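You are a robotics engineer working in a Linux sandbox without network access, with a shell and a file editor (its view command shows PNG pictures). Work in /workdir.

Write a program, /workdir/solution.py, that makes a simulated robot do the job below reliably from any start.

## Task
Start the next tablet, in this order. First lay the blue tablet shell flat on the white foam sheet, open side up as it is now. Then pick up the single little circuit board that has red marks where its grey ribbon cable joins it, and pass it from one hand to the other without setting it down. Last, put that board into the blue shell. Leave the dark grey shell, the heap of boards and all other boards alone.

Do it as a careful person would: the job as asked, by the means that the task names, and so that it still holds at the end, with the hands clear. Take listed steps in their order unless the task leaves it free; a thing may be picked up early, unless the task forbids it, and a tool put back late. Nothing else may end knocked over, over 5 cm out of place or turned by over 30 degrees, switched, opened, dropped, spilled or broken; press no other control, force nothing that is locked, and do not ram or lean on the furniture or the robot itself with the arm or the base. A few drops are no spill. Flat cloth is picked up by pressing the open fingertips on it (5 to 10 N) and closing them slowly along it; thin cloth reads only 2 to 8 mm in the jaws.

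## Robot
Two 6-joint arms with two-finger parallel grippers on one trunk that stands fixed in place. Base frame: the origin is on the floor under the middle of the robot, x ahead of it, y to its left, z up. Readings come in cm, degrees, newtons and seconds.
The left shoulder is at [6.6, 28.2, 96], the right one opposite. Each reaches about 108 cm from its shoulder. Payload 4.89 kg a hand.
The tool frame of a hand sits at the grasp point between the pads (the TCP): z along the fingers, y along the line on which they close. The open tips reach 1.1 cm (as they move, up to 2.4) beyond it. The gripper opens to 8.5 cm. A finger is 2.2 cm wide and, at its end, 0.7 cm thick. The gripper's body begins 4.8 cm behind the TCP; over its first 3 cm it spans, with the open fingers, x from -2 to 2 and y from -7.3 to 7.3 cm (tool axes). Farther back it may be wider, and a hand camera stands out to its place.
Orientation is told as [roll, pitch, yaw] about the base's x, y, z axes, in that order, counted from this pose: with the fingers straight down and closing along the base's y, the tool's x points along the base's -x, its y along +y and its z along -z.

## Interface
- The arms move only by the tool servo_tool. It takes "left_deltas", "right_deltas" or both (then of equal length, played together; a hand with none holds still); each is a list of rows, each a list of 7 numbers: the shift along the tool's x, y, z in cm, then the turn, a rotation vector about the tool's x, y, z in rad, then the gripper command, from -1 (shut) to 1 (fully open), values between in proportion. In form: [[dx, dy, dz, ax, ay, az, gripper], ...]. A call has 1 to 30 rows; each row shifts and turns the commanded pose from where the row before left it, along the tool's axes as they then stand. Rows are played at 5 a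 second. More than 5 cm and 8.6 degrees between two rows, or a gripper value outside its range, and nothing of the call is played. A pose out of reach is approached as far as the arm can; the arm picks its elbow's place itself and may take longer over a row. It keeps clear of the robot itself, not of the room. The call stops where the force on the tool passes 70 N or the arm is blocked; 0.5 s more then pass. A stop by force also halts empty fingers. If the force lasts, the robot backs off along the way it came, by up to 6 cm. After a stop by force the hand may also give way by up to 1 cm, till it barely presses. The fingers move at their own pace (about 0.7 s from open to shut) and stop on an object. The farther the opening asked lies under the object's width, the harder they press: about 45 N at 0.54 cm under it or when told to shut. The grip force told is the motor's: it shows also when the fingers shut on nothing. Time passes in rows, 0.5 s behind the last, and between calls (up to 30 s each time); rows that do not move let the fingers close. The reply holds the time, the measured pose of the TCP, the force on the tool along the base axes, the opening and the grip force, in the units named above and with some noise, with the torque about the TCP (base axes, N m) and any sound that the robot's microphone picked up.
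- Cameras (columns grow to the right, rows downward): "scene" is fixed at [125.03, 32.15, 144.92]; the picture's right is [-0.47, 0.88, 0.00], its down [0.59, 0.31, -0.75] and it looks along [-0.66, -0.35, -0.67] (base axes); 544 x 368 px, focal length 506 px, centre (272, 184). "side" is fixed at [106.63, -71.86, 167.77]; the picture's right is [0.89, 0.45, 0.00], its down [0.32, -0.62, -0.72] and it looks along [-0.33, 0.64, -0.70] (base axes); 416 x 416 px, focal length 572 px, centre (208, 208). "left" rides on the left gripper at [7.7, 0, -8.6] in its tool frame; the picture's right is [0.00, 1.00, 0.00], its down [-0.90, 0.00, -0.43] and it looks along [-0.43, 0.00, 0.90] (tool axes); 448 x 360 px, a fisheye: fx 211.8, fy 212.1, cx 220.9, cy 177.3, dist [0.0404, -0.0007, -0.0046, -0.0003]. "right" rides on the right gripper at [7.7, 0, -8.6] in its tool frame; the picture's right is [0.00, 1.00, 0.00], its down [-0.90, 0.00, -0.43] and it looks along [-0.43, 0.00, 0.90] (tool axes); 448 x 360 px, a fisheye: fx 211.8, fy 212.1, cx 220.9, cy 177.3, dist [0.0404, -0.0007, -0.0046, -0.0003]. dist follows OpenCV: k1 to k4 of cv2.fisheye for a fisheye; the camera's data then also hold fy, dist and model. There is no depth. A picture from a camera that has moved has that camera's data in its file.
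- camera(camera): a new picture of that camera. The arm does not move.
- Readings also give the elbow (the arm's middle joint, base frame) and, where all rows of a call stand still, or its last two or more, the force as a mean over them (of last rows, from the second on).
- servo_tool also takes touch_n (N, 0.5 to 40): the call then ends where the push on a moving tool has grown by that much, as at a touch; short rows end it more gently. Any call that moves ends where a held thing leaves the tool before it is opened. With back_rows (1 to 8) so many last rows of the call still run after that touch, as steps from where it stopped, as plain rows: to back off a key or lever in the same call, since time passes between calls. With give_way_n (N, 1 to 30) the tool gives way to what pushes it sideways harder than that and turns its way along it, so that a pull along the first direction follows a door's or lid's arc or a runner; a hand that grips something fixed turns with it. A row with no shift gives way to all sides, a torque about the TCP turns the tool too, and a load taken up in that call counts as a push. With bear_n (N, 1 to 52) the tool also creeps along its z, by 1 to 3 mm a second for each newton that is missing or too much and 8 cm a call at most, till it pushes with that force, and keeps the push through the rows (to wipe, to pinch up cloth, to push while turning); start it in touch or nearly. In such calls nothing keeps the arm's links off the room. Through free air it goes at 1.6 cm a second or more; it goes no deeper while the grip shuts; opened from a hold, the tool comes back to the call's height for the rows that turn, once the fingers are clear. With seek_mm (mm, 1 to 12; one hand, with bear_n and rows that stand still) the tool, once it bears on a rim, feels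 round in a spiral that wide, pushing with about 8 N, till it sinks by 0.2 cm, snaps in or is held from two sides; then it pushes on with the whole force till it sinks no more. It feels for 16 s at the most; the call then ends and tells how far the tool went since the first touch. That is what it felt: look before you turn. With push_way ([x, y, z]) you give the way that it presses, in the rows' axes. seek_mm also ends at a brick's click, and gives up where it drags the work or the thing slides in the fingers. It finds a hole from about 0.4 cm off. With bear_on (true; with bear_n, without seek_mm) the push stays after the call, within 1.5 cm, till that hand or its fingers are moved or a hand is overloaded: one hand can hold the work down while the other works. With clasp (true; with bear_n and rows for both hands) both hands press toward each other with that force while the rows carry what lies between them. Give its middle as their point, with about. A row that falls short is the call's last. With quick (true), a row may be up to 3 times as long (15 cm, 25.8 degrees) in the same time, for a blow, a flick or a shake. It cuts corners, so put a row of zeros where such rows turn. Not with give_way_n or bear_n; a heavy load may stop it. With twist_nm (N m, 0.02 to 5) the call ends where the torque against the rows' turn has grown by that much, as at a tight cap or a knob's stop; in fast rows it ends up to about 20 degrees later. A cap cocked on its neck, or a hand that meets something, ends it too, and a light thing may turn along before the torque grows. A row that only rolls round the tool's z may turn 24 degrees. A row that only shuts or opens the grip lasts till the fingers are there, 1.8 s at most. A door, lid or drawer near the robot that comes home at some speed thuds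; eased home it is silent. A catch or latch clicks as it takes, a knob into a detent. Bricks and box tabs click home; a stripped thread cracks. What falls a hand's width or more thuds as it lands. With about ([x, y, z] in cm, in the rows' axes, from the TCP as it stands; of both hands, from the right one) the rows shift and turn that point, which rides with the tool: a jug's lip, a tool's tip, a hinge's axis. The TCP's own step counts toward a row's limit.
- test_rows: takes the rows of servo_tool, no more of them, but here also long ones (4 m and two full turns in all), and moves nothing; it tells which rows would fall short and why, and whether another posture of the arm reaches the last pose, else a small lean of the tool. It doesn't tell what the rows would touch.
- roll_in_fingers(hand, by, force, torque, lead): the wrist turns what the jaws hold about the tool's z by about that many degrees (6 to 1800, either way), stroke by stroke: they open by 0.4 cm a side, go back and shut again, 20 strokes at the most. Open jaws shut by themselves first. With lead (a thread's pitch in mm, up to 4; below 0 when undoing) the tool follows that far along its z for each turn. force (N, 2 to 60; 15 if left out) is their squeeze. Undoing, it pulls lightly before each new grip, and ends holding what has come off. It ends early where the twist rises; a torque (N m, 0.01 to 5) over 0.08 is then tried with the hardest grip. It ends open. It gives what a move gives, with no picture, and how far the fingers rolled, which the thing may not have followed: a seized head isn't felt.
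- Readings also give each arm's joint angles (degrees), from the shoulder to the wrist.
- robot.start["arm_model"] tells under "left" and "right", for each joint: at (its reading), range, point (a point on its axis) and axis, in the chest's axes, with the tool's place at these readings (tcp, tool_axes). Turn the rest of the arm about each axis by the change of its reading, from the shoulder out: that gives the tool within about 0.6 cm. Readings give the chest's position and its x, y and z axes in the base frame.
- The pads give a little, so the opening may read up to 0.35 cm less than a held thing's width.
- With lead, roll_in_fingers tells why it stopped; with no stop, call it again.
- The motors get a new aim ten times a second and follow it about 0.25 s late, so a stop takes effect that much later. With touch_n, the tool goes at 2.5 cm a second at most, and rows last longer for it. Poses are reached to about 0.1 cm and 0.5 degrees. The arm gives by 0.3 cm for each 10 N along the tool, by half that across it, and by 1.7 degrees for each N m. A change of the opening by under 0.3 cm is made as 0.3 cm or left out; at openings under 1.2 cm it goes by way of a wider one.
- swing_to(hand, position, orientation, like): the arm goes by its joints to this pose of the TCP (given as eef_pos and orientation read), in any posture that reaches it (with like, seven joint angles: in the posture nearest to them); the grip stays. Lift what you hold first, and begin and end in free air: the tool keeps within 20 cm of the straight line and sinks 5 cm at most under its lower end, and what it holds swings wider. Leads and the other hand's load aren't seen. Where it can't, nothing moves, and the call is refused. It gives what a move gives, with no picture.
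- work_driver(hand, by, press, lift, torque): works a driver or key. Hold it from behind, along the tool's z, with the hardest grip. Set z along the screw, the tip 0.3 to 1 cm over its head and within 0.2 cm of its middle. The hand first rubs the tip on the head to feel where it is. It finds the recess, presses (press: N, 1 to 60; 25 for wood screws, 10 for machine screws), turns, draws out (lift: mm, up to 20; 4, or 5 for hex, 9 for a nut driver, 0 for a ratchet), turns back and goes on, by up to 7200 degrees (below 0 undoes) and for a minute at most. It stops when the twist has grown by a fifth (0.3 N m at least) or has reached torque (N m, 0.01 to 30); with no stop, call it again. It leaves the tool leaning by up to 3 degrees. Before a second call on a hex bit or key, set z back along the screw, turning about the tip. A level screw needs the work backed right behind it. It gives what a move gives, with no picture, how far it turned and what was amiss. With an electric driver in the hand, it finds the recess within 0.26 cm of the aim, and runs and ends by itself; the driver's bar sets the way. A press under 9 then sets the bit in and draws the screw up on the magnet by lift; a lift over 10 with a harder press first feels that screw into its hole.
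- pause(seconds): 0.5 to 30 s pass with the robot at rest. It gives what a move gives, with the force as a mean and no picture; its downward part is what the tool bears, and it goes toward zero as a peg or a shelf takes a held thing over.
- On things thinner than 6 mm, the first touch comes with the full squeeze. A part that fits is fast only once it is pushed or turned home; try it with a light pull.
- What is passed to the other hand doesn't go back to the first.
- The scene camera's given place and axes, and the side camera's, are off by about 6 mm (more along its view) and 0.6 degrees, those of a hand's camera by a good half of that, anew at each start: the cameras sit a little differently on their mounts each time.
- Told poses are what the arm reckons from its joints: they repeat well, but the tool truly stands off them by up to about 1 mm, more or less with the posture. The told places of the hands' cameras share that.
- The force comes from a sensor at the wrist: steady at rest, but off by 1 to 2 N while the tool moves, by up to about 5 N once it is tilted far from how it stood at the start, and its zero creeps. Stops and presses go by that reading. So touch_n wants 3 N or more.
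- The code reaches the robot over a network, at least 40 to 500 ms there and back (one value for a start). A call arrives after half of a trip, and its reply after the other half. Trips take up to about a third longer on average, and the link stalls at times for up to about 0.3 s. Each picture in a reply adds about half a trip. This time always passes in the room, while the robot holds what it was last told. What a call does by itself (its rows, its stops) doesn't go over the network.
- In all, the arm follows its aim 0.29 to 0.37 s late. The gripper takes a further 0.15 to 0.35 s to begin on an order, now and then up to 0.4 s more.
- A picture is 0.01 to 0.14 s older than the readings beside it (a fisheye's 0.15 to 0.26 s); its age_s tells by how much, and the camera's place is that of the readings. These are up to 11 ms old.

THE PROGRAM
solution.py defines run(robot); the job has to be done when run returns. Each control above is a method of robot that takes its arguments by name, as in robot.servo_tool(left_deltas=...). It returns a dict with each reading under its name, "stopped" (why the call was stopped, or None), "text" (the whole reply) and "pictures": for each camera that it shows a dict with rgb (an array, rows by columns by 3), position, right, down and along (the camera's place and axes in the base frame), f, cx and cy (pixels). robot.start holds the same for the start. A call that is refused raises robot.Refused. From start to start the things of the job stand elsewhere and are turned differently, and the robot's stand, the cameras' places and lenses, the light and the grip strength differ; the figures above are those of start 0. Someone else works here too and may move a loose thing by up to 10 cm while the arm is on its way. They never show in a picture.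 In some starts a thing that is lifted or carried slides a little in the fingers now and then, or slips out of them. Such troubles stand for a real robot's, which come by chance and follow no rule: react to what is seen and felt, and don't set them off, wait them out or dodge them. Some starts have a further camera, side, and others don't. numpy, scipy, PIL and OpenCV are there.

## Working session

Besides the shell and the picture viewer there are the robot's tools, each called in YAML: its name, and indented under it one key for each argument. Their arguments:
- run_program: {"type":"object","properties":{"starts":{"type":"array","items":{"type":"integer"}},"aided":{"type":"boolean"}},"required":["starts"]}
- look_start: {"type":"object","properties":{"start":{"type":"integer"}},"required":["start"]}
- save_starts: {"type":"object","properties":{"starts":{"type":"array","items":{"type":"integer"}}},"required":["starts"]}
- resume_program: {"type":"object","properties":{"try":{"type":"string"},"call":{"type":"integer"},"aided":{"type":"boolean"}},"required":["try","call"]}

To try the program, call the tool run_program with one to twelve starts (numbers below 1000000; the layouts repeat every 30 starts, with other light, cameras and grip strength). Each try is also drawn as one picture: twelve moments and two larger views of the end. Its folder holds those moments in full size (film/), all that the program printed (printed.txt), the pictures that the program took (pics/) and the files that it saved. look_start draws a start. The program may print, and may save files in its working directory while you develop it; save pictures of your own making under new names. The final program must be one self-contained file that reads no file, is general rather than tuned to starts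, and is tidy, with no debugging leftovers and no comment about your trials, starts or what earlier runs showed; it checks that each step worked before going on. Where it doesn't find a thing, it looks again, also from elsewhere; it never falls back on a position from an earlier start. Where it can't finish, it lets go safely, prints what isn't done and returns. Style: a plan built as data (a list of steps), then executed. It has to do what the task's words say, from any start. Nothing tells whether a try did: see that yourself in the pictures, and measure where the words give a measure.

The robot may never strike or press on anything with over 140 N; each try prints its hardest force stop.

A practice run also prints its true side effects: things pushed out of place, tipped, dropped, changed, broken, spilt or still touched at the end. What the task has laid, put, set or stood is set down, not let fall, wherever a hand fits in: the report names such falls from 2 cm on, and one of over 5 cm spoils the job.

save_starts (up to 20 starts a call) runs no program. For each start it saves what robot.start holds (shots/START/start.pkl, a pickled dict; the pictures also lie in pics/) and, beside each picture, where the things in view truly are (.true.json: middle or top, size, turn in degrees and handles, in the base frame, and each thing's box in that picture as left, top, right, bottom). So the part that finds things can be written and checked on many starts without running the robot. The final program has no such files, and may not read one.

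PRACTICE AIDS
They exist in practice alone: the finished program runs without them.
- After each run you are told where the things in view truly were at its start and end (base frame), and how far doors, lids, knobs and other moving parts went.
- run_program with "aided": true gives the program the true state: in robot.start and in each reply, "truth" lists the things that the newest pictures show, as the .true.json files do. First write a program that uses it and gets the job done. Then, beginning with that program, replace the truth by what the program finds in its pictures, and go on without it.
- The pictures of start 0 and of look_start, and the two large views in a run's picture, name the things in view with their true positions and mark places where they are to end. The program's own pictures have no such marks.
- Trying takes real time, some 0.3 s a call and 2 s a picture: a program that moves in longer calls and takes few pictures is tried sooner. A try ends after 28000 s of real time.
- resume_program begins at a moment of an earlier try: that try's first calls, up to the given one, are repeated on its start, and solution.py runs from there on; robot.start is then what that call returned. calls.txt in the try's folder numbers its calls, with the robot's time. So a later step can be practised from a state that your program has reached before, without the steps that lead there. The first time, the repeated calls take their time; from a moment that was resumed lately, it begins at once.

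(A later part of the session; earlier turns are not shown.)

View /workdir/v/ends.png

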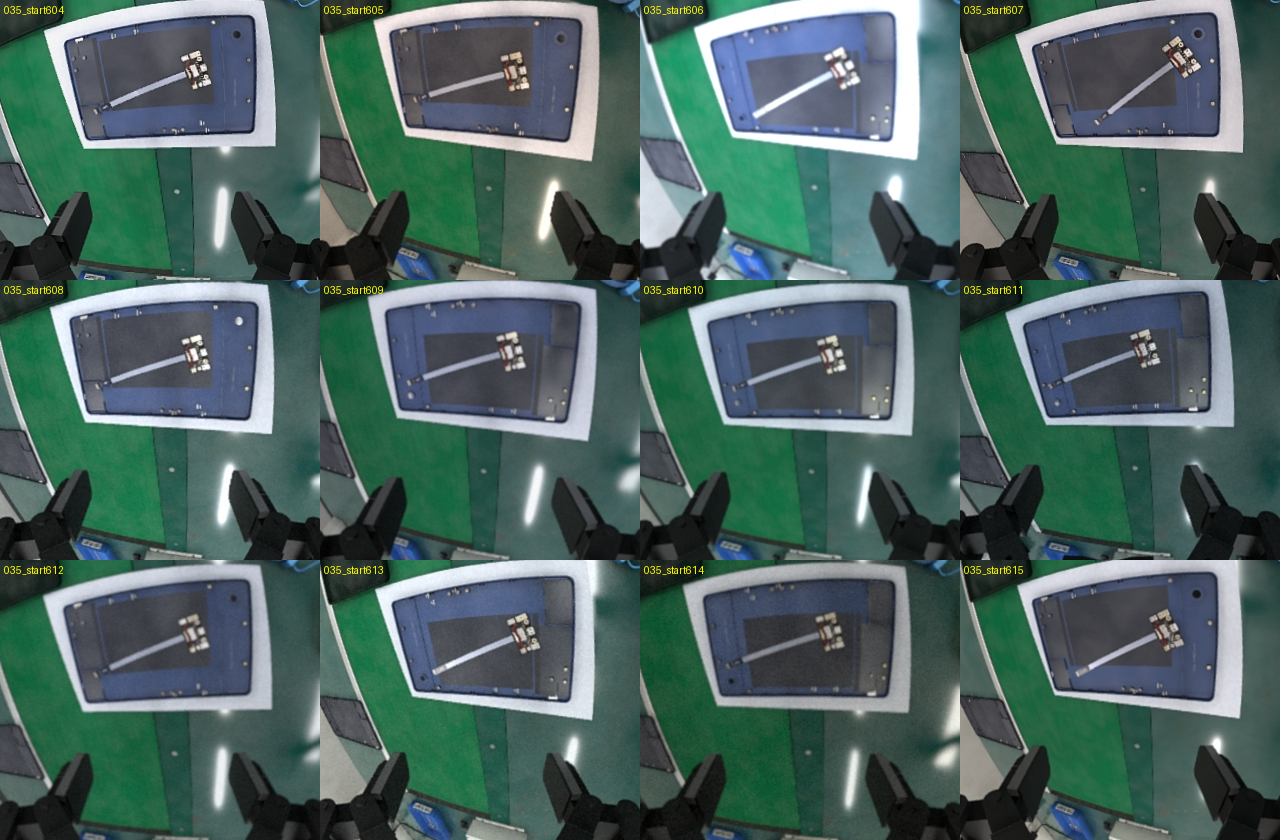

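View /workdir/runs/035_start611/film.png

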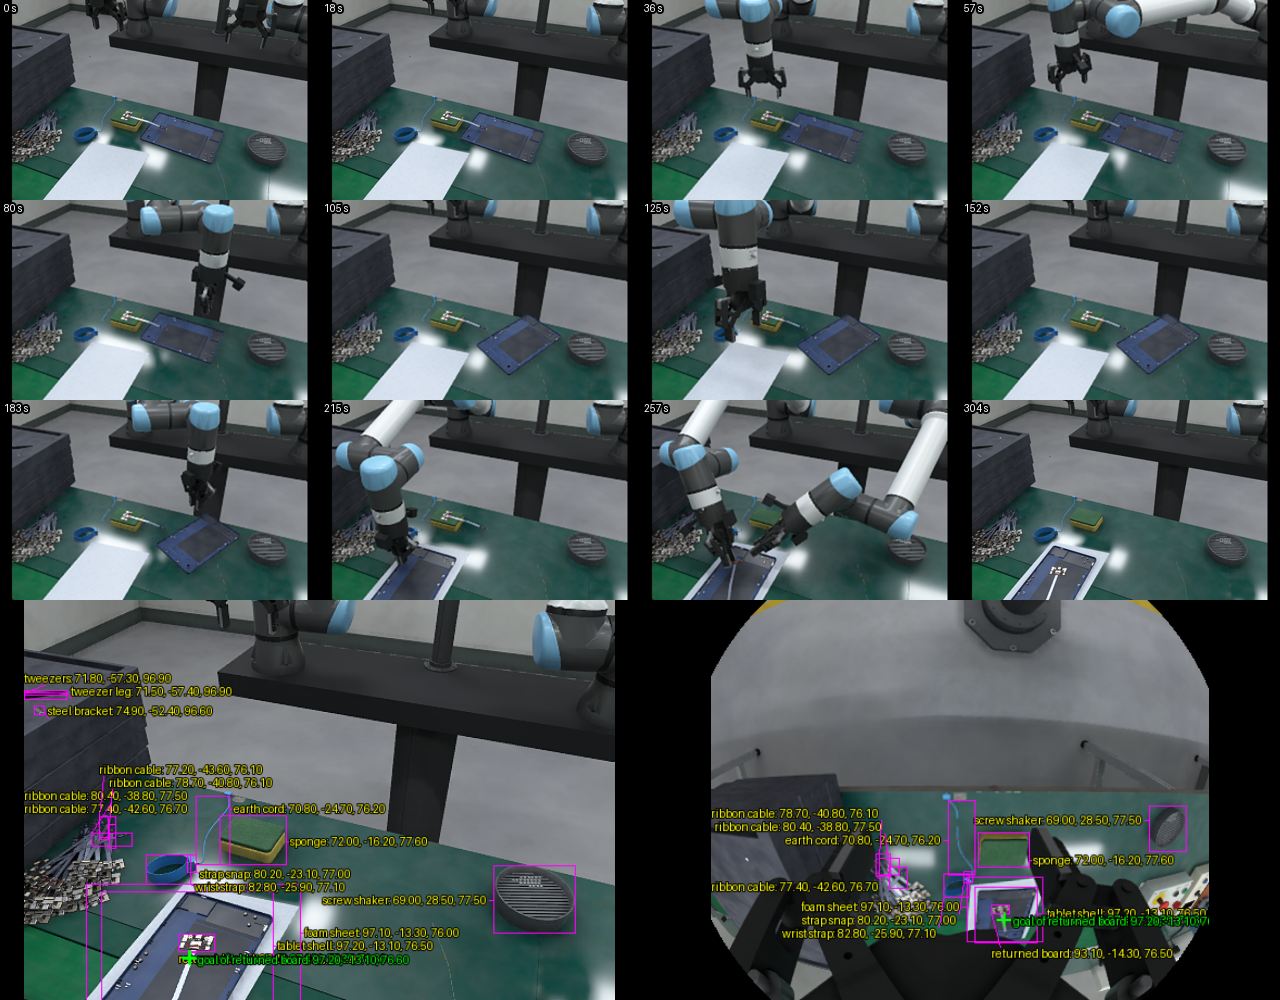

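run_program:
  starts: [7216,7217,7218,7219,7220,7221,7222,7223,7224,7225,7226,7227]

```text
start 7216: the program ran to its end; ended at 263 s after 114 calls; force stops 0; side effects: none; picture: runs/036_start7216/film.png
truly, at the start (base frame, cm): tablet shell middle [63.4, 17.5, 76.4], turned 88.0 degrees; foam sheet middle [92.1, -3.3, 76.0], its own corners [[76.8, 6.4, 76.1], [78.9, -12.3, 76.1], [107.4, -13.0, 75.8], [105.3, 5.8, 75.8]], 100% lying open; returned board middle [67.0, -6.0, 79.4], turned 90.0 degrees; screw shaker middle [64.0, 38.5, 77.5], turned -70.0 degrees; earth cord middle [65.8, -14.7, 76.2]; tweezer leg middle [66.5, -47.4, 96.9], turned to -0.0 degrees (shut 0.0, open 3.0); emergency stop middle [88.1, 46.5, 84.6], slid to 0.0 (shut 0.0, open 0.6); tweezers middle [66.8, -47.4, 96.9], turned -56.0 degrees; sponge middle [67.0, -6.0, 77.6]; ribbon cable middle [67.0, -1.4, 79.2], turned to 2.0 degrees (shut 0.0, open 120.0); strap snap middle [75.2, -13.2, 77.0], turned 134.0 degrees; belt stop button middle [87.5, 54.7, 82.2], slid to -0.0 (shut 0.0, open 0.4); ribbon cable middle [75.4, -28.8, 77.5], turned to -8.6 degrees (shut 0.0, open 120.0); ribbon cable middle [72.4, -32.6, 76.7], turned to -0.7 degrees (shut 0.0, open 120.0); ribbon cable middle [73.6, -30.8, 76.1], turned to -0.9 degrees (shut 0.0, open 120.0); wrist strap middle [77.8, -15.9, 77.1], its own corners [[75.4, -13.7, 76.1], [75.7, -13.4, 76.1], [75.7, -13.4, 78.2], [75.5, -13.7, 78.2]], 17% lying open
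truly, at the end (base frame, cm): tablet shell middle [92.2, -3.3, 76.5], turned 90.0 degrees; foam sheet middle [92.1, -3.3, 76.0], its own corners [[76.8, 6.4, 76.1], [78.9, -12.4, 76.1], [107.4, -13.0, 75.8], [105.3, 5.8, 75.8]], 100% lying open; returned board middle [87.6, -4.4, 76.5], turned 15.0 degrees; tweezer leg middle [66.5, -47.4, 96.9], turned to -0.0 degrees (shut 0.0, open 3.0); tweezers middle [66.8, -47.4, 96.9], turned -56.0 degrees; screw shaker middle [64.0, 38.5, 77.5], turned -70.0 degrees; cover tray middle [69.0, -53.2, 94.4], turned 91.0 degrees; earth cord middle [65.8, -14.7, 76.2]; ribbon cable middle [72.4, -32.6, 76.7], turned to -0.7 degrees (shut 0.0, open 120.0); foam tray middle [69.4, -53.6, 90.3], turned -89.0 degrees; ribbon cable middle [72.2, -33.6, 76.1], turned to -0.4 degrees (shut 0.0, open 120.0); ribbon cable middle [75.4, -28.8, 77.5], turned to -8.6 degrees (shut 0.0, open 120.0); ribbon cable middle [73.7, -33.8, 76.8], turned to -2.8 degrees (shut 0.0, open 120.0); ribbon cable middle [73.6, -30.8, 76.1], turned to -0.9 degrees (shut 0.0, open 120.0); ribbon cable middle [74.1, -32.9, 76.8], turned to -3.1 degrees (shut 0.0, open 120.0); sponge middle [67.0, -5.8, 77.6]
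truly, parts that move: tweezer leg turns from 0 (shut) to 3 (open) degrees: -0 at the start, -0 to -0 on the way, -0 at the end; emergency stop slides from 0 (shut) to 6 (open) mm: 0 at the start, 0 to 0 on the way, 0 at the end; ribbon cable turns from 0 (shut) to 120 (open) degrees: 2 at the start, 2 to 2 on the way, 2 at the end; belt stop button slides from 0 (shut) to 4 (open) mm: -0 at the start, -0 to -0 on the way, -0 at the end; ribbon cable turns from 0 (shut) to 120 (open) degrees: -8.6 at the start, -8.6 to -8.6 on the way, -8.6 at the end; ribbon cable turns from 0 (shut) to 120 (open) degrees: -0.7 at the start, -0.7 to -0.7 on the way, -0.7 at the end; ribbon cable turns from 0 (shut) to 120 (open) degrees: -0.9 at the start, -0.9 to -0.9 on the way, -0.9 at the end; ribbon cable turns from 0 (shut) to 120 (open) degrees: -0.4 at the start, -0.4 to -0.4 on the way, -0.4 at the end
Trying to lay the shell on the foam: the shell sags in the fingers.
Done: the shell lies on the foam, and the board, passed from hand to hand, lies in the shell.

start 7217: the program ran to its end; ended at 192 s after 86 calls; force stops 0; side effects: none; picture: runs/036_start7217/film.png
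truly, at the start (base frame, cm): tablet shell middle [81.0, 15.6, 76.4], turned -82.0 degrees; foam sheet middle [97.1, -8.3, 76.0], its own corners [[81.8, 1.4, 76.1], [83.9, -17.3, 76.1], [112.4, -18.0, 75.8], [110.3, 0.8, 75.8]], 100% lying open; returned board middle [72.0, -11.0, 79.4], turned 90.0 degrees; screw shaker middle [69.0, 33.5, 77.5], turned -70.0 degrees; ribbon cable middle [72.0, 0.1, 78.5], turned to 8.3 degrees (shut 0.0, open 120.0); ribbon cable middle [72.0, -6.4, 79.2], turned to 2.0 degrees (shut 0.0, open 120.0); sponge middle [72.0, -11.0, 77.6]; earth cord middle [70.8, -19.7, 76.2]; emergency stop middle [93.1, 41.5, 84.6], slid to 0.0 (shut 0.0, open 0.6); strap snap middle [80.2, -18.2, 77.0], turned 134.0 degrees; tweezer leg middle [71.5, -52.4, 96.9], turned to -0.0 degrees (shut 0.0, open 3.0); belt stop button middle [92.5, 49.7, 82.2], slid to -0.0 (shut 0.0, open 0.4); wrist strap middle [82.8, -20.9, 77.1], its own corners [[80.4, -18.7, 76.1], [80.7, -18.4, 76.1], [80.7, -18.4, 78.2], [80.5, -18.7, 78.2]], 17% lying open; tweezers middle [71.8, -52.4, 96.9], turned -56.0 degrees; ribbon cable middle [80.4, -33.8, 77.5], turned to -8.6 degrees (shut 0.0, open 120.0); ribbon cable middle [77.4, -37.6, 76.7], turned to -0.7 degrees (shut 0.0, open 120.0)
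truly, at the end (base frame, cm): tablet shell middle [96.9, -8.0, 76.5], turned -89.0 degrees; foam sheet middle [97.1, -8.3, 76.0], its own corners [[81.8, 1.4, 76.1], [83.9, -17.3, 76.1], [112.4, -18.0, 75.8], [110.3, 0.8, 75.8]], 100% lying open; returned board middle [92.8, -9.2, 76.5], turned 16.0 degrees; screw shaker middle [69.0, 33.5, 77.5], turned -70.0 degrees; earth cord middle [70.8, -19.7, 76.2]; sponge middle [72.0, -11.2, 77.6]; cover tray middle [74.0, -58.2, 94.4], turned 91.0 degrees; ribbon cable middle [77.4, -37.6, 76.7], turned to -0.7 degrees (shut 0.0, open 120.0); ribbon cable middle [77.2, -38.6, 76.1], turned to -0.4 degrees (shut 0.0, open 120.0); ribbon cable middle [80.4, -33.8, 77.5], turned to -8.6 degrees (shut 0.0, open 120.0); strap snap middle [80.2, -18.2, 77.0], turned 134.0 degrees; ribbon cable middle [78.6, -35.8, 76.1], turned to -0.9 degrees (shut 0.0, open 120.0); ribbon cable middle [79.1, -37.9, 76.8], turned to -3.1 degrees (shut 0.0, open 120.0); ribbon cable middle [78.7, -38.8, 76.8], turned to -2.8 degrees (shut 0.0, open 120.0); ribbon cable middle [80.2, -38.4, 77.0], turned to 0.9 degrees (shut 0.0, open 120.0); ribbon cable middle [80.7, -38.2, 77.3], turned to 0.8 degrees (shut 0.0, open 120.0)
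truly, parts that move: ribbon cable turns from 0 (shut) to 120 (open) degrees: 8.3 at the start, 8.3 to 8.7 on the way, 8.7 at the end; ribbon cable turns from 0 (shut) to 120 (open) degrees: 2 at the start, 2 to 2.2 on the way, 2.2 at the end; emergency stop slides from 0 (shut) to 6 (open) mm: 0 at the start, 0 to 0 on the way, 0 at the end; tweezer leg turns from 0 (shut) to 3 (open) degrees: -0 at the start, -0 to -0 on the way, -0 at the end; belt stop button slides from 0 (shut) to 4 (open) mm: -0 at the start, -0 to -0 on the way, -0 at the end; ribbon cable turns from 0 (shut) to 120 (open) degrees: -8.6 at the start, -8.6 to -8.6 on the way, -8.6 at the end; ribbon cable turns from 0 (shut) to 120 (open) degrees: -0.7 at the start, -0.7 to -0.7 on the way, -0.7 at the end; ribbon cable turns from 0 (shut) to 120 (open) degrees: -0.4 at the start, -0.4 to -0.4 on the way, -0.4 at the end
Done: the shell lies on the foam, and the board, passed from hand to hand, lies in the shell.

start 7218: the program ran to its end; ended at 203 s after 87 calls; force stops 0; side effects: none; picture: runs/036_start7218/film.png
truly, at the start (base frame, cm): tablet shell middle [71.1, 4.8, 76.4], turned 95.0 degrees; foam sheet middle [97.1, -13.3, 76.0], its own corners [[81.8, -3.6, 76.1], [83.9, -22.3, 76.1], [112.4, -23.0, 75.8], [110.3, -4.2, 75.8]], 100% lying open; returned board middle [72.0, -16.0, 79.4], turned 90.0 degrees; screw shaker middle [69.0, 28.5, 77.5], turned -70.0 degrees; ribbon cable middle [72.0, -11.4, 79.2], turned to 2.0 degrees (shut 0.0, open 120.0); sponge middle [72.0, -16.0, 77.6]; earth cord middle [70.8, -24.7, 76.2]; ribbon cable middle [72.0, -4.9, 78.5], turned to 8.3 degrees (shut 0.0, open 120.0); strap snap middle [80.2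, -23.2, 77.0], turned 134.0 degrees; steel bracket middle [74.9, -52.4, 96.6], turned -115.0 degrees; wrist strap middle [82.8, -25.9, 77.1], its own corners [[80.4, -23.7, 76.1], [80.7, -23.4, 76.1], [80.7, -23.4, 78.2], [80.5, -23.7, 78.2]], 17% lying open; emergency stop middle [93.1, 36.5, 84.6], slid to 0.0 (shut 0.0, open 0.6); ribbon cable middle [80.4, -38.8, 77.5], turned to -8.6 degrees (shut 0.0, open 120.0); ribbon cable middle [77.4, -42.6, 76.7], turned to -0.7 degrees (shut 0.0, open 120.0); tweezer leg middle [71.5, -57.4, 96.9], turned to -0.0 degrees (shut 0.0, open 3.0); ribbon cable middle [78.6, -40.8, 76.1], turned to -0.9 degrees (shut 0.0, open 120.0)
truly, at the end (base frame, cm): tablet shell middle [97.0, -13.3, 76.5], turned 90.0 degrees; foam sheet middle [97.1, -13.3, 76.0], its own corners [[81.8, -3.6, 76.1], [83.9, -22.3, 76.1], [112.4, -23.0, 75.8], [110.3, -4.2, 75.8]], 100% lying open; returned board middle [92.4, -14.3, 76.5], turned 16.0 degrees; screw shaker middle [69.0, 28.5, 77.5], turned -70.0 degrees; earth cord middle [70.8, -24.7, 76.2]; sponge middle [72.0, -16.3, 77.6]; steel bracket middle [74.9, -52.4, 96.6], turned -115.0 degrees; tweezer leg middle [71.5, -57.4, 96.9], turned to -0.0 degrees (shut 0.0, open 3.0); tweezers middle [71.8, -57.4, 96.9], turned -56.0 degrees; strap snap middle [80.2, -23.2, 77.0], turned 134.0 degrees; ribbon cable middle [77.4, -42.6, 76.7], turned to -0.7 degrees (shut 0.0, open 120.0); ribbon cable middle [80.4, -38.8, 77.5], turned to -8.6 degrees (shut 0.0, open 120.0); wrist strap middle [82.8, -25.9, 77.1], its own corners [[80.4, -23.7, 76.1], [80.7, -23.4, 76.1], [80.7, -23.4, 78.2], [80.5, -23.7, 78.2]], 17% lying open; ribbon cable middle [78.6, -40.8, 76.1], turned to -0.9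 degrees (shut 0.0, open 120.0); ribbon cable middle [77.2, -43.6, 76.1], turned to -0.4 degrees (shut 0.0, open 120.0); ribbon cable middle [79.1, -42.9, 76.8], turned to -3.1 degrees (shut 0.0, open 120.0)
truly, parts that move: ribbon cable turns from 0 (shut) to 120 (open) degrees: 2 at the start, 2 to 2 on the way, 2 at the end; ribbon cable turns from 0 (shut) to 120 (open) degrees: 8.3 at the start, 8.3 to 8.7 on the way, 8.7 at the end; emergency stop slides from 0 (shut) to 6 (open) mm: 0 at the start, 0 to 0 on the way, 0 at the end; ribbon cable turns from 0 (shut) to 120 (open) degrees: -8.6 at the start, -8.6 to -8.6 on the way, -8.6 at the end; ribbon cable turns from 0 (shut) to 120 (open) degrees: -0.7 at the start, -0.7 to -0.7 on the way, -0.7 at the end; tweezer leg turns from 0 (shut) to 3 (open) degrees: -0 at the start, -0 to -0 on the way, -0 at the end; ribbon cable turns from 0 (shut) to 120 (open) degrees: -0.9 at the start, -0.9 to -0.9 on the way, -0.9 at the end; belt stop button slides from 0 (shut) to 4 (open) mm: -0 at the start, -0 to -0 on the way, -0 at the end
Done: the shell lies on the foam, and the board, passed from hand to hand, lies in the shell.

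start 7219: the program ran to its end; ended at 174 s after 85 calls; force stops 0; side effects: none; picture: runs/036_start7219/film.png
truly, at the start (base frame, cm): tablet shell middle [83.2, 13.4, 76.4], turned 104.0 degrees; foam sheet middle [92.1, -8.3, 76.0], its own corners [[76.8, 1.4, 76.1], [78.9, -17.3, 76.1], [107.4, -18.0, 75.8], [105.3, 0.8, 75.8]], 100% lying open; returned board middle [67.0, -11.0, 79.4], turned 90.0 degrees; steel bracket middle [69.9, -47.4, 96.6], turned -115.0 degrees; earth cord middle [65.8, -19.7, 76.2]; ribbon cable middle [75.4, -33.8, 77.5], turned to -8.6 degrees (shut 0.0, open 120.0); tweezer leg middle [66.5, -52.4, 96.9], turned to -0.0 degrees (shut 0.0, open 3.0); ribbon cable middle [72.4, -37.6, 76.7], turned to -0.7 degrees (shut 0.0, open 120.0); ribbon cable middle [73.6, -35.8, 76.1], turned to -0.9 degrees (shut 0.0, open 120.0); tweezers middle [66.8, -52.4, 96.9], turned -56.0 degrees; ribbon cable middle [74.1, -37.9, 76.8], turned to -3.1 degrees (shut 0.0, open 120.0); ribbon cable middle [73.7, -38.8, 76.8], turned to -2.8 degrees (shut 0.0, open 120.0); ribbon cable middle [72.2, -38.6, 76.1], turned to -0.4 degrees (shut 0.0, open 120.0); strap snap middle [75.2, -18.2, 77.0], turned 134.0 degrees; ribbon cable middle [76.2, -37.6, 77.4], turned to -4.6 degrees (shut 0.0, open 120.0); ribbon cable middle [75.7, -38.2, 77.3], turned to 0.8 degrees (shut 0.0, open 120.0)
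truly, at the end (base frame, cm): tablet shell middle [92.3, -8.3, 76.5], turned 90.0 degrees; foam sheet middle [92.1, -8.3, 76.0], its own corners [[76.8, 1.4, 76.1], [78.9, -17.3, 76.1], [107.4, -18.0, 75.8], [105.3, 0.8, 75.8]], 100% lying open; returned board middle [87.7, -9.5, 76.5], turned 16.0 degrees; screw shaker middle [64.0, 33.5, 77.5], turned -70.0 degrees; earth cord middle [65.8, -19.7, 76.2]; sponge middle [67.0, -11.3, 77.6]; ribbon cable middle [72.4, -37.6, 76.7], turned to -0.7 degrees (shut 0.0, open 120.0); ribbon cable middle [75.4, -33.8, 77.5], turned to -8.6 degrees (shut 0.0, open 120.0); cover tray middle [69.0, -58.2, 94.4], turned 91.0 degrees; strap snap middle [75.2, -18.2, 77.0], turned 134.0 degrees; ribbon cable middle [72.2, -38.6, 76.1], turned to -0.4 degrees (shut 0.0, open 120.0); ribbon cable middle [73.6, -35.8, 76.1], turned to -0.9 degrees (shut 0.0, open 120.0); ribbon cable middle [74.1, -37.9, 76.8], turned to -3.1 degrees (shut 0.0, open 120.0); ribbon cable middle [73.7, -38.8, 76.8], turned to -2.8 degrees (shut 0.0, open 120.0); ribbon cable middle [75.7, -38.2, 77.3], turned to 0.8 degrees (shut 0.0, open 120.0); ribbon cable middle [75.2, -38.4, 77.0], turned to 0.9 degrees (shut 0.0, open 120.0)
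truly, parts that move: ribbon cable turns from 0 (shut) to 120 (open) degrees: -8.6 at the start, -8.6 to -8.6 on the way, -8.6 at the end; tweezer leg turns from 0 (shut) to 3 (open) degrees: -0 at the start, -0 to -0 on the way, -0 at the end; ribbon cable turns from 0 (shut) to 120 (open) degrees: -0.7 at the start, -0.7 to -0.7 on the way, -0.7 at the end; ribbon cable turns from 0 (shut) to 120 (open) degrees: -0.9 at the start, -0.9 to -0.9 on the way, -0.9 at the end; ribbon cable turns from 0 (shut) to 120 (open) degrees: -3.1 at the start, -3.1 to -3.1 on the way, -3.1 at the end; ribbon cable turns from 0 (shut) to 120 (open) degrees: -2.8 at the start, -2.8 to -2.8 on the way, -2.8 at the end; ribbon cable turns from 0 (shut) to 120 (open) degrees: -0.4 at the start, -0.4 to -0.4 on the way, -0.4 at the end; ribbon cable turns from 0 (shut) to 120 (open) degrees: -4.6 at the start, -4.6 to -4.6 on the way, -4.6 at the end
Done: the shell lies on the foam, and the board, passed from hand to hand, lies in the shell.

start 7220: the program ran to its end; ended at 187 s after 87 calls; force stops 0; side effects: none; picture: runs/036_start7220/film.png
truly, at the start (base frame, cm): tablet shell middle [73.7, 16.9, 76.4], turned 76.0 degrees; foam sheet middle [97.1, -3.3, 76.0], its own corners [[81.8, 6.4, 76.1], [83.9, -12.3, 76.1], [112.4, -13.0, 75.8], [110.3, 5.8, 75.8]], 100% lying open; returned board middle [72.0, -6.0, 79.4], turned 90.0 degrees; steel bracket middle [74.9, -42.4, 96.6], turned -115.0 degrees; earth cord middle [70.8, -14.7, 76.2]; tweezer leg middle [71.5, -47.4, 96.9], turned to -0.0 degrees (shut 0.0, open 3.0); sponge middle [72.0, -6.0, 77.6]; tweezers middle [71.8, -47.4, 96.9], turned -56.0 degrees; strap snap middle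 [80.2, -13.2, 77.0], turned 134.0 degrees; ribbon cable middle [80.4, -28.8, 77.5], turned to -8.6 degrees (shut 0.0, open 120.0); ribbon cable middle [72.0, -1.4, 79.2], turned to 2.0 degrees (shut 0.0, open 120.0); ribbon cable middle [77.4, -32.6, 76.7], turned to -0.7 degrees (shut 0.0, open 120.0); wrist strap middle [82.8, -15.9, 77.1], its own corners [[80.4, -13.7, 76.1], [80.7, -13.4, 76.1], [80.7, -13.4, 78.2], [80.5, -13.7, 78.2]], 17% lying open; ribbon cable middle [78.6, -30.8, 76.1], turned to -0.9 degrees (shut 0.0, open 120.0); ribbon cable middle [79.1, -32.9, 76.8], turned to -3.1 degrees (shut 0.0, open 120.0); ribbon cable middle [77.2, -33.6, 76.1], turned to -0.4 degrees (shut 0.0, open 120.0)
truly, at the end (base frame, cm): tablet shell middle [97.1, -2.8, 76.5], turned 90.0 degrees; foam sheet middle [97.1, -3.3, 76.0], its own corners [[81.9, 6.4, 76.1], [83.9, -12.3, 76.1], [112.4, -13.0, 75.8], [110.4, 5.8, 75.8]], 100% lying open; returned board middle [92.5, -4.0, 76.5], turned 16.0 degrees; steel bracket middle [74.9, -42.4, 96.6], turned -115.0 degrees; tweezer leg middle [71.5, -47.4, 96.9], turned to -0.0 degrees (shut 0.0, open 3.0); tweezers middle [71.8, -47.4, 96.9], turned -56.0 degrees; screw shaker middle [69.0, 38.5, 77.5], turned -70.0 degrees; earth cord middle [70.8, -14.7, 76.2]; cover tray middle [74.0, -53.2, 94.4], turned 91.0 degrees; foam tray middle [74.4, -53.6, 90.3], turned -89.0 degrees; ribbon cable middle [77.4, -32.6, 76.7], turned to -0.7 degrees (shut 0.0, open 120.0); ribbon cable middle [77.2, -33.6, 76.1], turned to -0.4 degrees (shut 0.0, open 120.0); sponge middle [72.0, -5.8, 77.6]; ribbon cable middle [78.7, -33.8, 76.8], turned to -2.8 degrees (shut 0.0, open 120.0); ribbon cable middle [78.6, -30.8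, 76.1], turned to -0.9 degrees (shut 0.0, open 120.0); ribbon cable middle [79.1, -32.9, 76.8], turned to -3.1 degrees (shut 0.0, open 120.0)
truly, parts that move: tweezer leg turns from 0 (shut) to 3 (open) degrees: -0 at the start, -0 to -0 on the way, -0 at the end; ribbon cable turns from 0 (shut) to 120 (open) degrees: -8.6 at the start, -8.6 to -8.6 on the way, -8.6 at the end; ribbon cable turns from 0 (shut) to 120 (open) degrees: 2 at the start, 2 to 2 on the way, 2 at the end; ribbon cable turns from 0 (shut) to 120 (open) degrees: -0.7 at the start, -0.7 to -0.7 on the way, -0.7 at the end; ribbon cable turns from 0 (shut) to 120 (open) degrees: -0.9 at the start, -0.9 to -0.9 on the way, -0.9 at the end; ribbon cable turns from 0 (shut) to 120 (open) degrees: -3.1 at the start, -3.1 to -3.1 on the way, -3.1 at the end; ribbon cable turns from 0 (shut) to 120 (open) degrees: -0.4 at the start, -0.4 to -0.4 on the way, -0.4 at the end; ribbon cable turns from 0 (shut) to 120 (open) degrees: 8.3 at the start, 8.3 to 8.7 on the way, 8.7 at the end
Done: the shell lies on the foam, and the board, passed from hand to hand, lies in the shell.

start 7221: the program ran to its end; ended at 198 s after 87 calls; force stops 0; side effects: none; picture: runs/036_start7221/film.png
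truly, at the start (base frame, cm): tablet shell middle [69.0, 6.5, 76.4], turned 82.0 degrees; foam sheet middle [97.1, -8.3, 76.0], its own corners [[81.8, 1.4, 76.1], [83.9, -17.3, 76.1], [112.4, -18.0, 75.8], [110.3, 0.8, 75.8]], 100% lying open; returned board middle [72.0, -11.0, 79.4], turned 90.0 degrees; steel bracket middle [74.9, -47.4, 96.6], turned -115.0 degrees; tweezer leg middle [71.5, -52.4, 96.9], turned to -0.0 degrees (shut 0.0, open 3.0); tweezers middle [71.8, -52.4, 96.9], turned -56.0 degrees; earth cord middle [70.8, -19.7, 76.2]; ribbon cable middle [80.4, -33.8, 77.5], turned to -8.6 degrees (shut 0.0, open 120.0); ribbon cable middle [77.4, -37.6, 76.7], turned to -0.7 degrees (shut 0.0, open 120.0); ribbon cable middle [78.6, -35.8, 76.1], turned to -0.9 degrees (shut 0.0, open 120.0); cover tray middle [74.0, -58.2, 94.4], turned 91.0 degrees; ribbon cable middle [78.7, -38.8, 76.8], turned to -2.8 degrees (shut 0.0, open 120.0); ribbon cable middle [77.2, -38.6, 76.1], turned to -0.4 degrees (shut 0.0, open 120.0); ribbon cable middle [80.7, -38.2, 77.3], turned to 0.8 degrees (shut 0.0, open 120.0); ribbon cable middle [81.2, -37.6, 77.4], turned to -4.6 degrees (shut 0.0, open 120.0); ribbon cable middle [80.2, -38.4, 77.0], turned to 0.9 degrees (shut 0.0, open 120.0)
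truly, at the end (base frame, cm): tablet shell middle [97.0, -8.0, 76.5], turned 89.0 degrees; foam sheet middle [97.1, -8.3, 76.0], its own corners [[81.8, 1.4, 76.1], [83.9, -17.3, 76.1], [112.4, -17.9, 75.8], [110.3, 0.8, 75.8]], 100% lying open; returned board middle [92.1, -9.1, 76.5], turned 15.0 degrees; screw shaker middle [69.0, 33.5, 77.5], turned -70.0 degrees; tweezer leg middle [71.5, -52.4, 96.9], turned to -0.0 degrees (shut 0.0, open 3.0); tweezers middle [71.8, -52.4, 96.9], turned -56.0 degrees; earth cord middle [70.8, -19.7, 76.2]; sponge middle [72.0, -10.7, 77.6]; ribbon cable middle [77.4, -37.6, 76.7], turned to -0.7 degrees (shut 0.0, open 120.0); cover tray middle [74.0, -58.2, 94.4], turned 91.0 degrees; ribbon cable middle [77.2, -38.6, 76.1], turned to -0.4 degrees (shut 0.0, open 120.0); ribbon cable middle [80.4, -33.8, 77.5], turned to -8.6 degrees (shut 0.0, open 120.0); strap snap middle [80.2, -18.2, 77.0], turned 134.0 degrees; ribbon cable middle [78.6, -35.8, 76.1], turned to -0.9 degrees (shut 0.0, open 120.0); ribbon cable middle [79.1, -37.9, 76.8], turned to -3.1 degrees (shut 0.0, open 120.0); ribbon cable middle [78.7, -38.8, 76.8], turned to -2.8 degrees (shut 0.0, open 120.0)
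truly, parts that move: tweezer leg turns from 0 (shut) to 3 (open) degrees: -0 at the start, -0 to -0 on the way, -0 at the end; ribbon cable turns from 0 (shut) to 120 (open) degrees: -8.6 at the start, -8.6 to -8.6 on the way, -8.6 at the end; ribbon cable turns from 0 (shut) to 120 (open) degrees: -0.7 at the start, -0.7 to -0.7 on the way, -0.7 at the end; ribbon cable turns from 0 (shut) to 120 (open) degrees: -0.9 at the start, -0.9 to -0.9 on the way, -0.9 at the end; ribbon cable turns from 0 (shut) to 120 (open) degrees: -2.8 at the start, -2.8 to -2.8 on the way, -2.8 at the end; ribbon cable turns from 0 (shut) to 120 (open) degrees: -0.4 at the start, -0.4 to -0.4 on the way, -0.4 at the end; ribbon cable turns from 0 (shut) to 120 (open) degrees: 0.8 at the start, 0.8 to 0.8 on the way, 0.8 at the end; ribbon cable turns from 0 (shut) to 120 (open) degrees: -4.6 at the start, -4.6 to -4.6 on the way, -4.6 at the end
Done: the shell lies on the foam, and the board, passed from hand to hand, lies in the shell.

start 7222: the program ran to its end; ended at 237 s after 112 calls; force stops 0; side effects: none; picture: runs/036_start7222/film.png
truly, at the start (base frame, cm): tablet shell middle [65.6, 3.9, 76.4], turned 11.0 degrees; foam sheet middle [92.1, -13.3, 76.0], its own corners [[76.8, -3.6, 76.1], [78.9, -22.3, 76.1], [107.4, -23.0, 75.8], [105.3, -4.2, 75.8]], 100% lying open; returned board middle [67.0, -16.0, 79.4], turned 90.0 degrees; screw shaker middle [64.0, 28.5, 77.5], turned -70.0 degrees; ribbon cable middle [67.0, -11.4, 79.2], turned to 2.0 degrees (shut 0.0, open 120.0); sponge middle [67.0, -16.0, 77.6]; earth cord middle [65.8, -24.7, 76.2]; emergency stop middle [88.1, 36.5, 84.6], slid to 0.0 (shut 0.0, open 0.6);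 strap snap middle [75.2, -23.2, 77.0], turned 134.0 degrees; ribbon cable middle [67.0, -4.9, 78.5], turned to 8.3 degrees (shut 0.0, open 120.0); wrist strap middle [77.8, -25.9, 77.1], its own corners [[75.4, -23.7, 76.1], [75.7, -23.4, 76.1], [75.7, -23.4, 78.2], [75.5, -23.7, 78.2]], 17% lying open; steel bracket middle [69.9, -52.4, 96.6], turned -115.0 degrees; belt stop button middle [87.5, 44.7, 82.2], slid to -0.0 (shut 0.0, open 0.4); ribbon cable middle [75.4, -38.8, 77.5], turned to -8.6 degrees (shut 0.0, open 120.0); ribbon cable middle [73.6, -40.8, 76.1], turned to -0.9 degrees (shut 0.0, open 120.0); charging board middle [80.1, -35.6, 76.3], turned -135.0 degrees
truly, at the end (base frame, cm): tablet shell middle [92.0, -13.3, 76.5], turned 90.0 degrees; foam sheet middle [92.1, -13.3, 76.0], its own corners [[76.8, -3.6, 76.1], [78.9, -22.3, 76.1], [107.4, -23.0, 75.8], [105.3, -4.2, 75.8]], 100% lying open; returned board middle [87.3, -14.3, 76.5], turned 17.0 degrees; screw shaker middle [64.0, 28.5, 77.5], turned -70.0 degrees; earth cord middle [65.8, -24.7, 76.2]; sponge middle [67.0, -16.2, 77.6]; tweezer leg middle [66.5, -57.4, 96.9], turned to -0.0 degrees (shut 0.0, open 3.0); tweezers middle [66.8, -57.4, 96.9], turned -56.0 degrees; strap snap middle [75.2, -23.2, 77.0], turned 134.0 degrees; wrist strap middle [77.8, -25.9, 77.1], its own corners [[75.4, -23.7, 76.1], [75.7, -23.4, 76.1], [75.7, -23.4, 78.2], [75.5, -23.7, 78.2]], 17% lying open; ribbon cable middle [75.4, -38.8, 77.5], turned to -8.6 degrees (shut 0.0, open 120.0); ribbon cable middle [72.4, -42.6, 76.7], turned to -0.7 degrees (shut 0.0, open 120.0); ribbon cable middle [73.6, -40.8, 76.1], turned to -0.9 degrees (shut 0.0, open 120.0); ribbon cable middle [72.2,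 -43.6, 76.1], turned to -0.4 degrees (shut 0.0, open 120.0); ribbon cable middle [74.1, -42.9, 76.8], turned to -3.1 degrees (shut 0.0, open 120.0); ribbon cable middle [73.7, -43.8, 76.8], turned to -2.8 degrees (shut 0.0, open 120.0)
truly, parts that move: ribbon cable turns from 0 (shut) to 120 (open) degrees: 2 at the start, 2 to 2.2 on the way, 2.2 at the end; emergency stop slides from 0 (shut) to 6 (open) mm: 0 at the start, 0 to 0 on the way, 0 at the end; ribbon cable turns from 0 (shut) to 120 (open) degrees: 8.3 at the start, 8.3 to 8.7 on the way, 8.7 at the end; belt stop button slides from 0 (shut) to 4 (open) mm: -0 at the start, -0 to -0 on the way, -0 at the end; ribbon cable turns from 0 (shut) to 120 (open) degrees: -8.6 at the start, -8.6 to -8.6 on the way, -8.6 at the end; ribbon cable turns from 0 (shut) to 120 (open) degrees: -0.9 at the start, -0.9 to -0.9 on the way, -0.9 at the end; tweezer leg turns from 0 (shut) to 3 (open) degrees: -0 at the start, -0 to -0 on the way, -0 at the end; belt start button slides from 0 (shut) to 4 (open) mm: -0 at the start, -0 to -0 on the way, -0 at the end
Trying to lay the shell on the foam: the right arm stopped: stopped in row 18 (right hand): the held thing left the tool; the commanded pose is now the measured one.
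Done: the shell lies on the foam, and the board, passed from hand to hand, lies in the shell.

start 7223: the program ran to its end; ended at 191 s after 87 calls; force stops 0; side effects: none; picture: runs/036_start7223/film.png
truly, at the start (base frame, cm): tablet shell middle [65.5, 9.3, 76.4], turned 167.0 degrees; foam sheet middle [92.1, -8.3, 76.0], its own corners [[76.8, 1.4, 76.1], [78.9, -17.3, 76.1], [107.4, -18.0, 75.8], [105.3, 0.8, 75.8]], 100% lying open; returned board middle [67.0, -11.0, 79.4], turned 90.0 degrees; screw shaker middle [64.0, 33.5, 77.5], turned -70.0 degrees; steel bracket middle [69.9, -47.4, 96.6], turned -115.0 degrees; earth cord middle [65.8, -19.7, 76.2]; tweezer leg middle [66.5, -52.4, 96.9], turned to -0.0 degrees (shut 0.0, open 3.0); sponge middle [67.0, -11.0, 77.6]; strap snap middle [75.2, -18.2, 77.0], turned 134.0 degrees; tweezers middle [66.8, -52.4, 96.9], turned -56.0 degrees; ribbon cable middle [67.0, -6.4, 79.2], turned to 2.0 degrees (shut 0.0, open 120.0); ribbon cable middle [75.4, -33.8, 77.5], turned to -8.6 degrees (shut 0.0, open 120.0); wrist strap middle [77.8, -20.9, 77.1], its own corners [[75.4, -18.7, 76.1], [75.7, -18.4, 76.1], [75.7, -18.4, 78.2], [75.5, -18.7, 78.2]], 17% lying open; ribbon cable middle [72.4, -37.6, 76.7], turned to -0.7 degrees (shut 0.0, open 120.0); ribbon cable middle [73.6, -35.8, 76.1], turned to -0.9 degrees (shut 0.0, open 120.0); ribbon cable middle [74.1, -37.9, 76.8], turned to -3.1 degrees (shut 0.0, open 120.0)
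truly, at the end (base frame, cm): tablet shell middle [92.2, -8.0, 76.5], turned 90.0 degrees; foam sheet middle [92.1, -8.3, 76.0], its own corners [[76.8, 1.4, 76.1], [78.9, -17.3, 76.1], [107.4, -18.0, 75.8], [105.3, 0.8, 75.8]], 100% lying open; returned board middle [87.6, -9.2, 76.5], turned 16.0 degrees; screw shaker middle [64.0, 33.5, 77.5], turned -70.0 degrees; earth cord middle [65.8, -19.7, 76.2]; sponge middle [67.0, -11.3, 77.6]; ribbon cable middle [72.4, -37.6, 76.7], turned to -0.7 degrees (shut 0.0, open 120.0); cover tray middle [69.0, -58.2, 94.4], turned 91.0 degrees; ribbon cable middle [75.4, -33.8, 77.5], turned to -8.6 degrees (shut 0.0, open 120.0); strap snap middle [75.2, -18.2, 77.0], turned 134.0 degrees; ribbon cable middle [72.2, -38.6, 76.1], turned to -0.4 degrees (shut 0.0, open 120.0); ribbon cable middle [73.6, -35.8, 76.1], turned to -0.9 degrees (shut 0.0, open 120.0); ribbon cable middle [74.1, -37.9, 76.8], turned to -3.1 degrees (shut 0.0, open 120.0); ribbon cable middle [73.7, -38.8, 76.8], turned to -2.8 degrees (shut 0.0, open 120.0); ribbon cable middle [75.7, -38.2, 77.3], turned to 0.8 degrees (shut 0.0, open 120.0); ribbon cable middle [75.2, -38.4, 77.0], turned to 0.9 degrees (shut 0.0, open 120.0)
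truly, parts that move: tweezer leg turns from 0 (shut) to 3 (open) degrees: -0 at the start, -0 to -0 on the way, -0 at the end; ribbon cable turns from 0 (shut) to 120 (open) degrees: 2 at the start, 2 to 2.1 on the way, 2.1 at the end; ribbon cable turns from 0 (shut) to 120 (open) degrees: -8.6 at the start, -8.6 to -8.6 on the way, -8.6 at the end; ribbon cable turns from 0 (shut) to 120 (open) degrees: -0.7 at the start, -0.7 to -0.7 on the way, -0.7 at the end; ribbon cable turns from 0 (shut) to 120 (open) degrees: -0.9 at the start, -0.9 to -0.9 on the way, -0.9 at the end; ribbon cable turns from 0 (shut) to 120 (open) degrees: -3.1 at the start, -3.1 to -3.1 on the way, -3.1 at the end; ribbon cable turns from 0 (shut) to 120 (open) degrees: 8.3 at the start, 8.3 to 8.8 on the way, 8.8 at the end; emergency stop slides from 0 (shut) to 6 (open) mm: 0 at the start, 0 to 0 on the way, 0 at the end
Done: the shell lies on the foam, and the board, passed from hand to hand, lies in the shell.

start 7224: the program ran to its end; ended at 202 s after 88 calls; force stops 0; side effects: none; picture: runs/036_start7224/film.png
truly, at the start (base frame, cm): tablet shell middle [67.5, 10.1, 76.4], turned 178.0 degrees; foam sheet middle [97.1, -8.3, 76.0], its own corners [[81.8, 1.4, 76.1], [83.9, -17.3, 76.1], [112.4, -18.0, 75.8], [110.3, 0.8, 75.8]], 100% lying open; returned board middle [72.0, -11.0, 79.4], turned 90.0 degrees; steel bracket middle [74.9, -47.4, 96.6], turned -115.0 degrees; ribbon cable middle [80.4, -33.8, 77.5], turned to -8.6 degrees (shut 0.0, open 120.0); tweezer leg middle [71.5, -52.4, 96.9], turned to -0.0 degrees (shut 0.0, open 3.0); ribbon cable middle [77.4, -37.6, 76.7], turned to -0.7 degrees (shut 0.0, open 120.0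); tweezers middle [71.8, -52.4, 96.9], turned -56.0 degrees; ribbon cable middle [78.6, -35.8, 76.1], turned to -0.9 degrees (shut 0.0, open 120.0); earth cord middle [70.8, -19.7, 76.2]; ribbon cable middle [79.1, -37.9, 76.8], turned to -3.1 degrees (shut 0.0, open 120.0); ribbon cable middle [81.2, -37.6, 77.4], turned to -4.6 degrees (shut 0.0, open 120.0); ribbon cable middle [80.7, -38.2, 77.3], turned to 0.8 degrees (shut 0.0, open 120.0); ribbon cable middle [78.7, -38.8, 76.8], turned to -2.8 degrees (shut 0.0, open 120.0); ribbon cable middle [83.4, -35.0, 77.4], turned to -2.5 degrees (shut 0.0, open 120.0); ribbon cable middle [77.2, -38.6, 76.1], turned to -0.4 degrees (shut 0.0, open 120.0)
truly, at the end (base frame, cm): tablet shell middle [97.1, -8.4, 76.5], turned 91.0 degrees; foam sheet middle [97.1, -8.3, 76.0], its own corners [[81.8, 1.4, 76.1], [83.9, -17.3, 76.1], [112.4, -18.0, 75.8], [110.3, 0.8, 75.8]], 100% lying open; returned board middle [92.6, -9.4, 76.5], turned 17.0 degrees; steel bracket middle [74.9, -47.4, 96.6], turned -115.0 degrees; screw shaker middle [69.0, 33.5, 77.5], turned -70.0 degrees; tweezer leg middle [71.5, -52.4, 96.9], turned to -0.0 degrees (shut 0.0, open 3.0); tweezers middle [71.8, -52.4, 96.9], turned -56.0 degrees; earth cord middle [70.8, -19.7, 76.2]; sponge middle [72.0, -11.3, 77.6]; ribbon cable middle [77.4, -37.6, 76.7], turned to -0.7 degrees (shut 0.0, open 120.0); cover tray middle [74.0, -58.2, 94.4], turned 91.0 degrees; ribbon cable middle [77.2, -38.6, 76.1], turned to -0.4 degrees (shut 0.0, open 120.0); ribbon cable middle [80.4, -33.8, 77.5], turned to -8.6 degrees (shut 0.0, open 120.0); strap snap middle [80.2, -18.2, 77.0], turned 134.0 degrees; ribbon cable middle [78.6, -35.8, 76.1],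 turned to -0.9 degrees (shut 0.0, open 120.0); ribbon cable middle [79.1, -37.9, 76.8], turned to -3.1 degrees (shut 0.0, open 120.0)
truly, parts that move: ribbon cable turns from 0 (shut) to 120 (open) degrees: -8.6 at the start, -8.6 to -8.6 on the way, -8.6 at the end; tweezer leg turns from 0 (shut) to 3 (open) degrees: -0 at the start, -0 to -0 on the way, -0 at the end; ribbon cable turns from 0 (shut) to 120 (open) degrees: -0.7 at the start, -0.7 to -0.7 on the way, -0.7 at the end; ribbon cable turns from 0 (shut) to 120 (open) degrees: -0.9 at the start, -0.9 to -0.9 on the way, -0.9 at the end; ribbon cable turns from 0 (shut) to 120 (open) degrees: -3.1 at the start, -3.1 to -3.1 on the way, -3.1 at the end; ribbon cable turns from 0 (shut) to 120 (open) degrees: -4.6 at the start, -4.6 to -4.6 on the way, -4.6 at the end; ribbon cable turns from 0 (shut) to 120 (open) degrees: 0.8 at the start, 0.8 to 0.8 on the way, 0.8 at the end; ribbon cable turns from 0 (shut) to 120 (open) degrees: -2.8 at the start, -2.8 to -2.8 on the way, -2.8 at the end
Done: the shell lies on the foam, and the board, passed from hand to hand, lies in the shell.

start 7225: the program ran to its end; ended at 205 s after 85 calls; force stops 0; side effects: none; picture: runs/036_start7225/film.png
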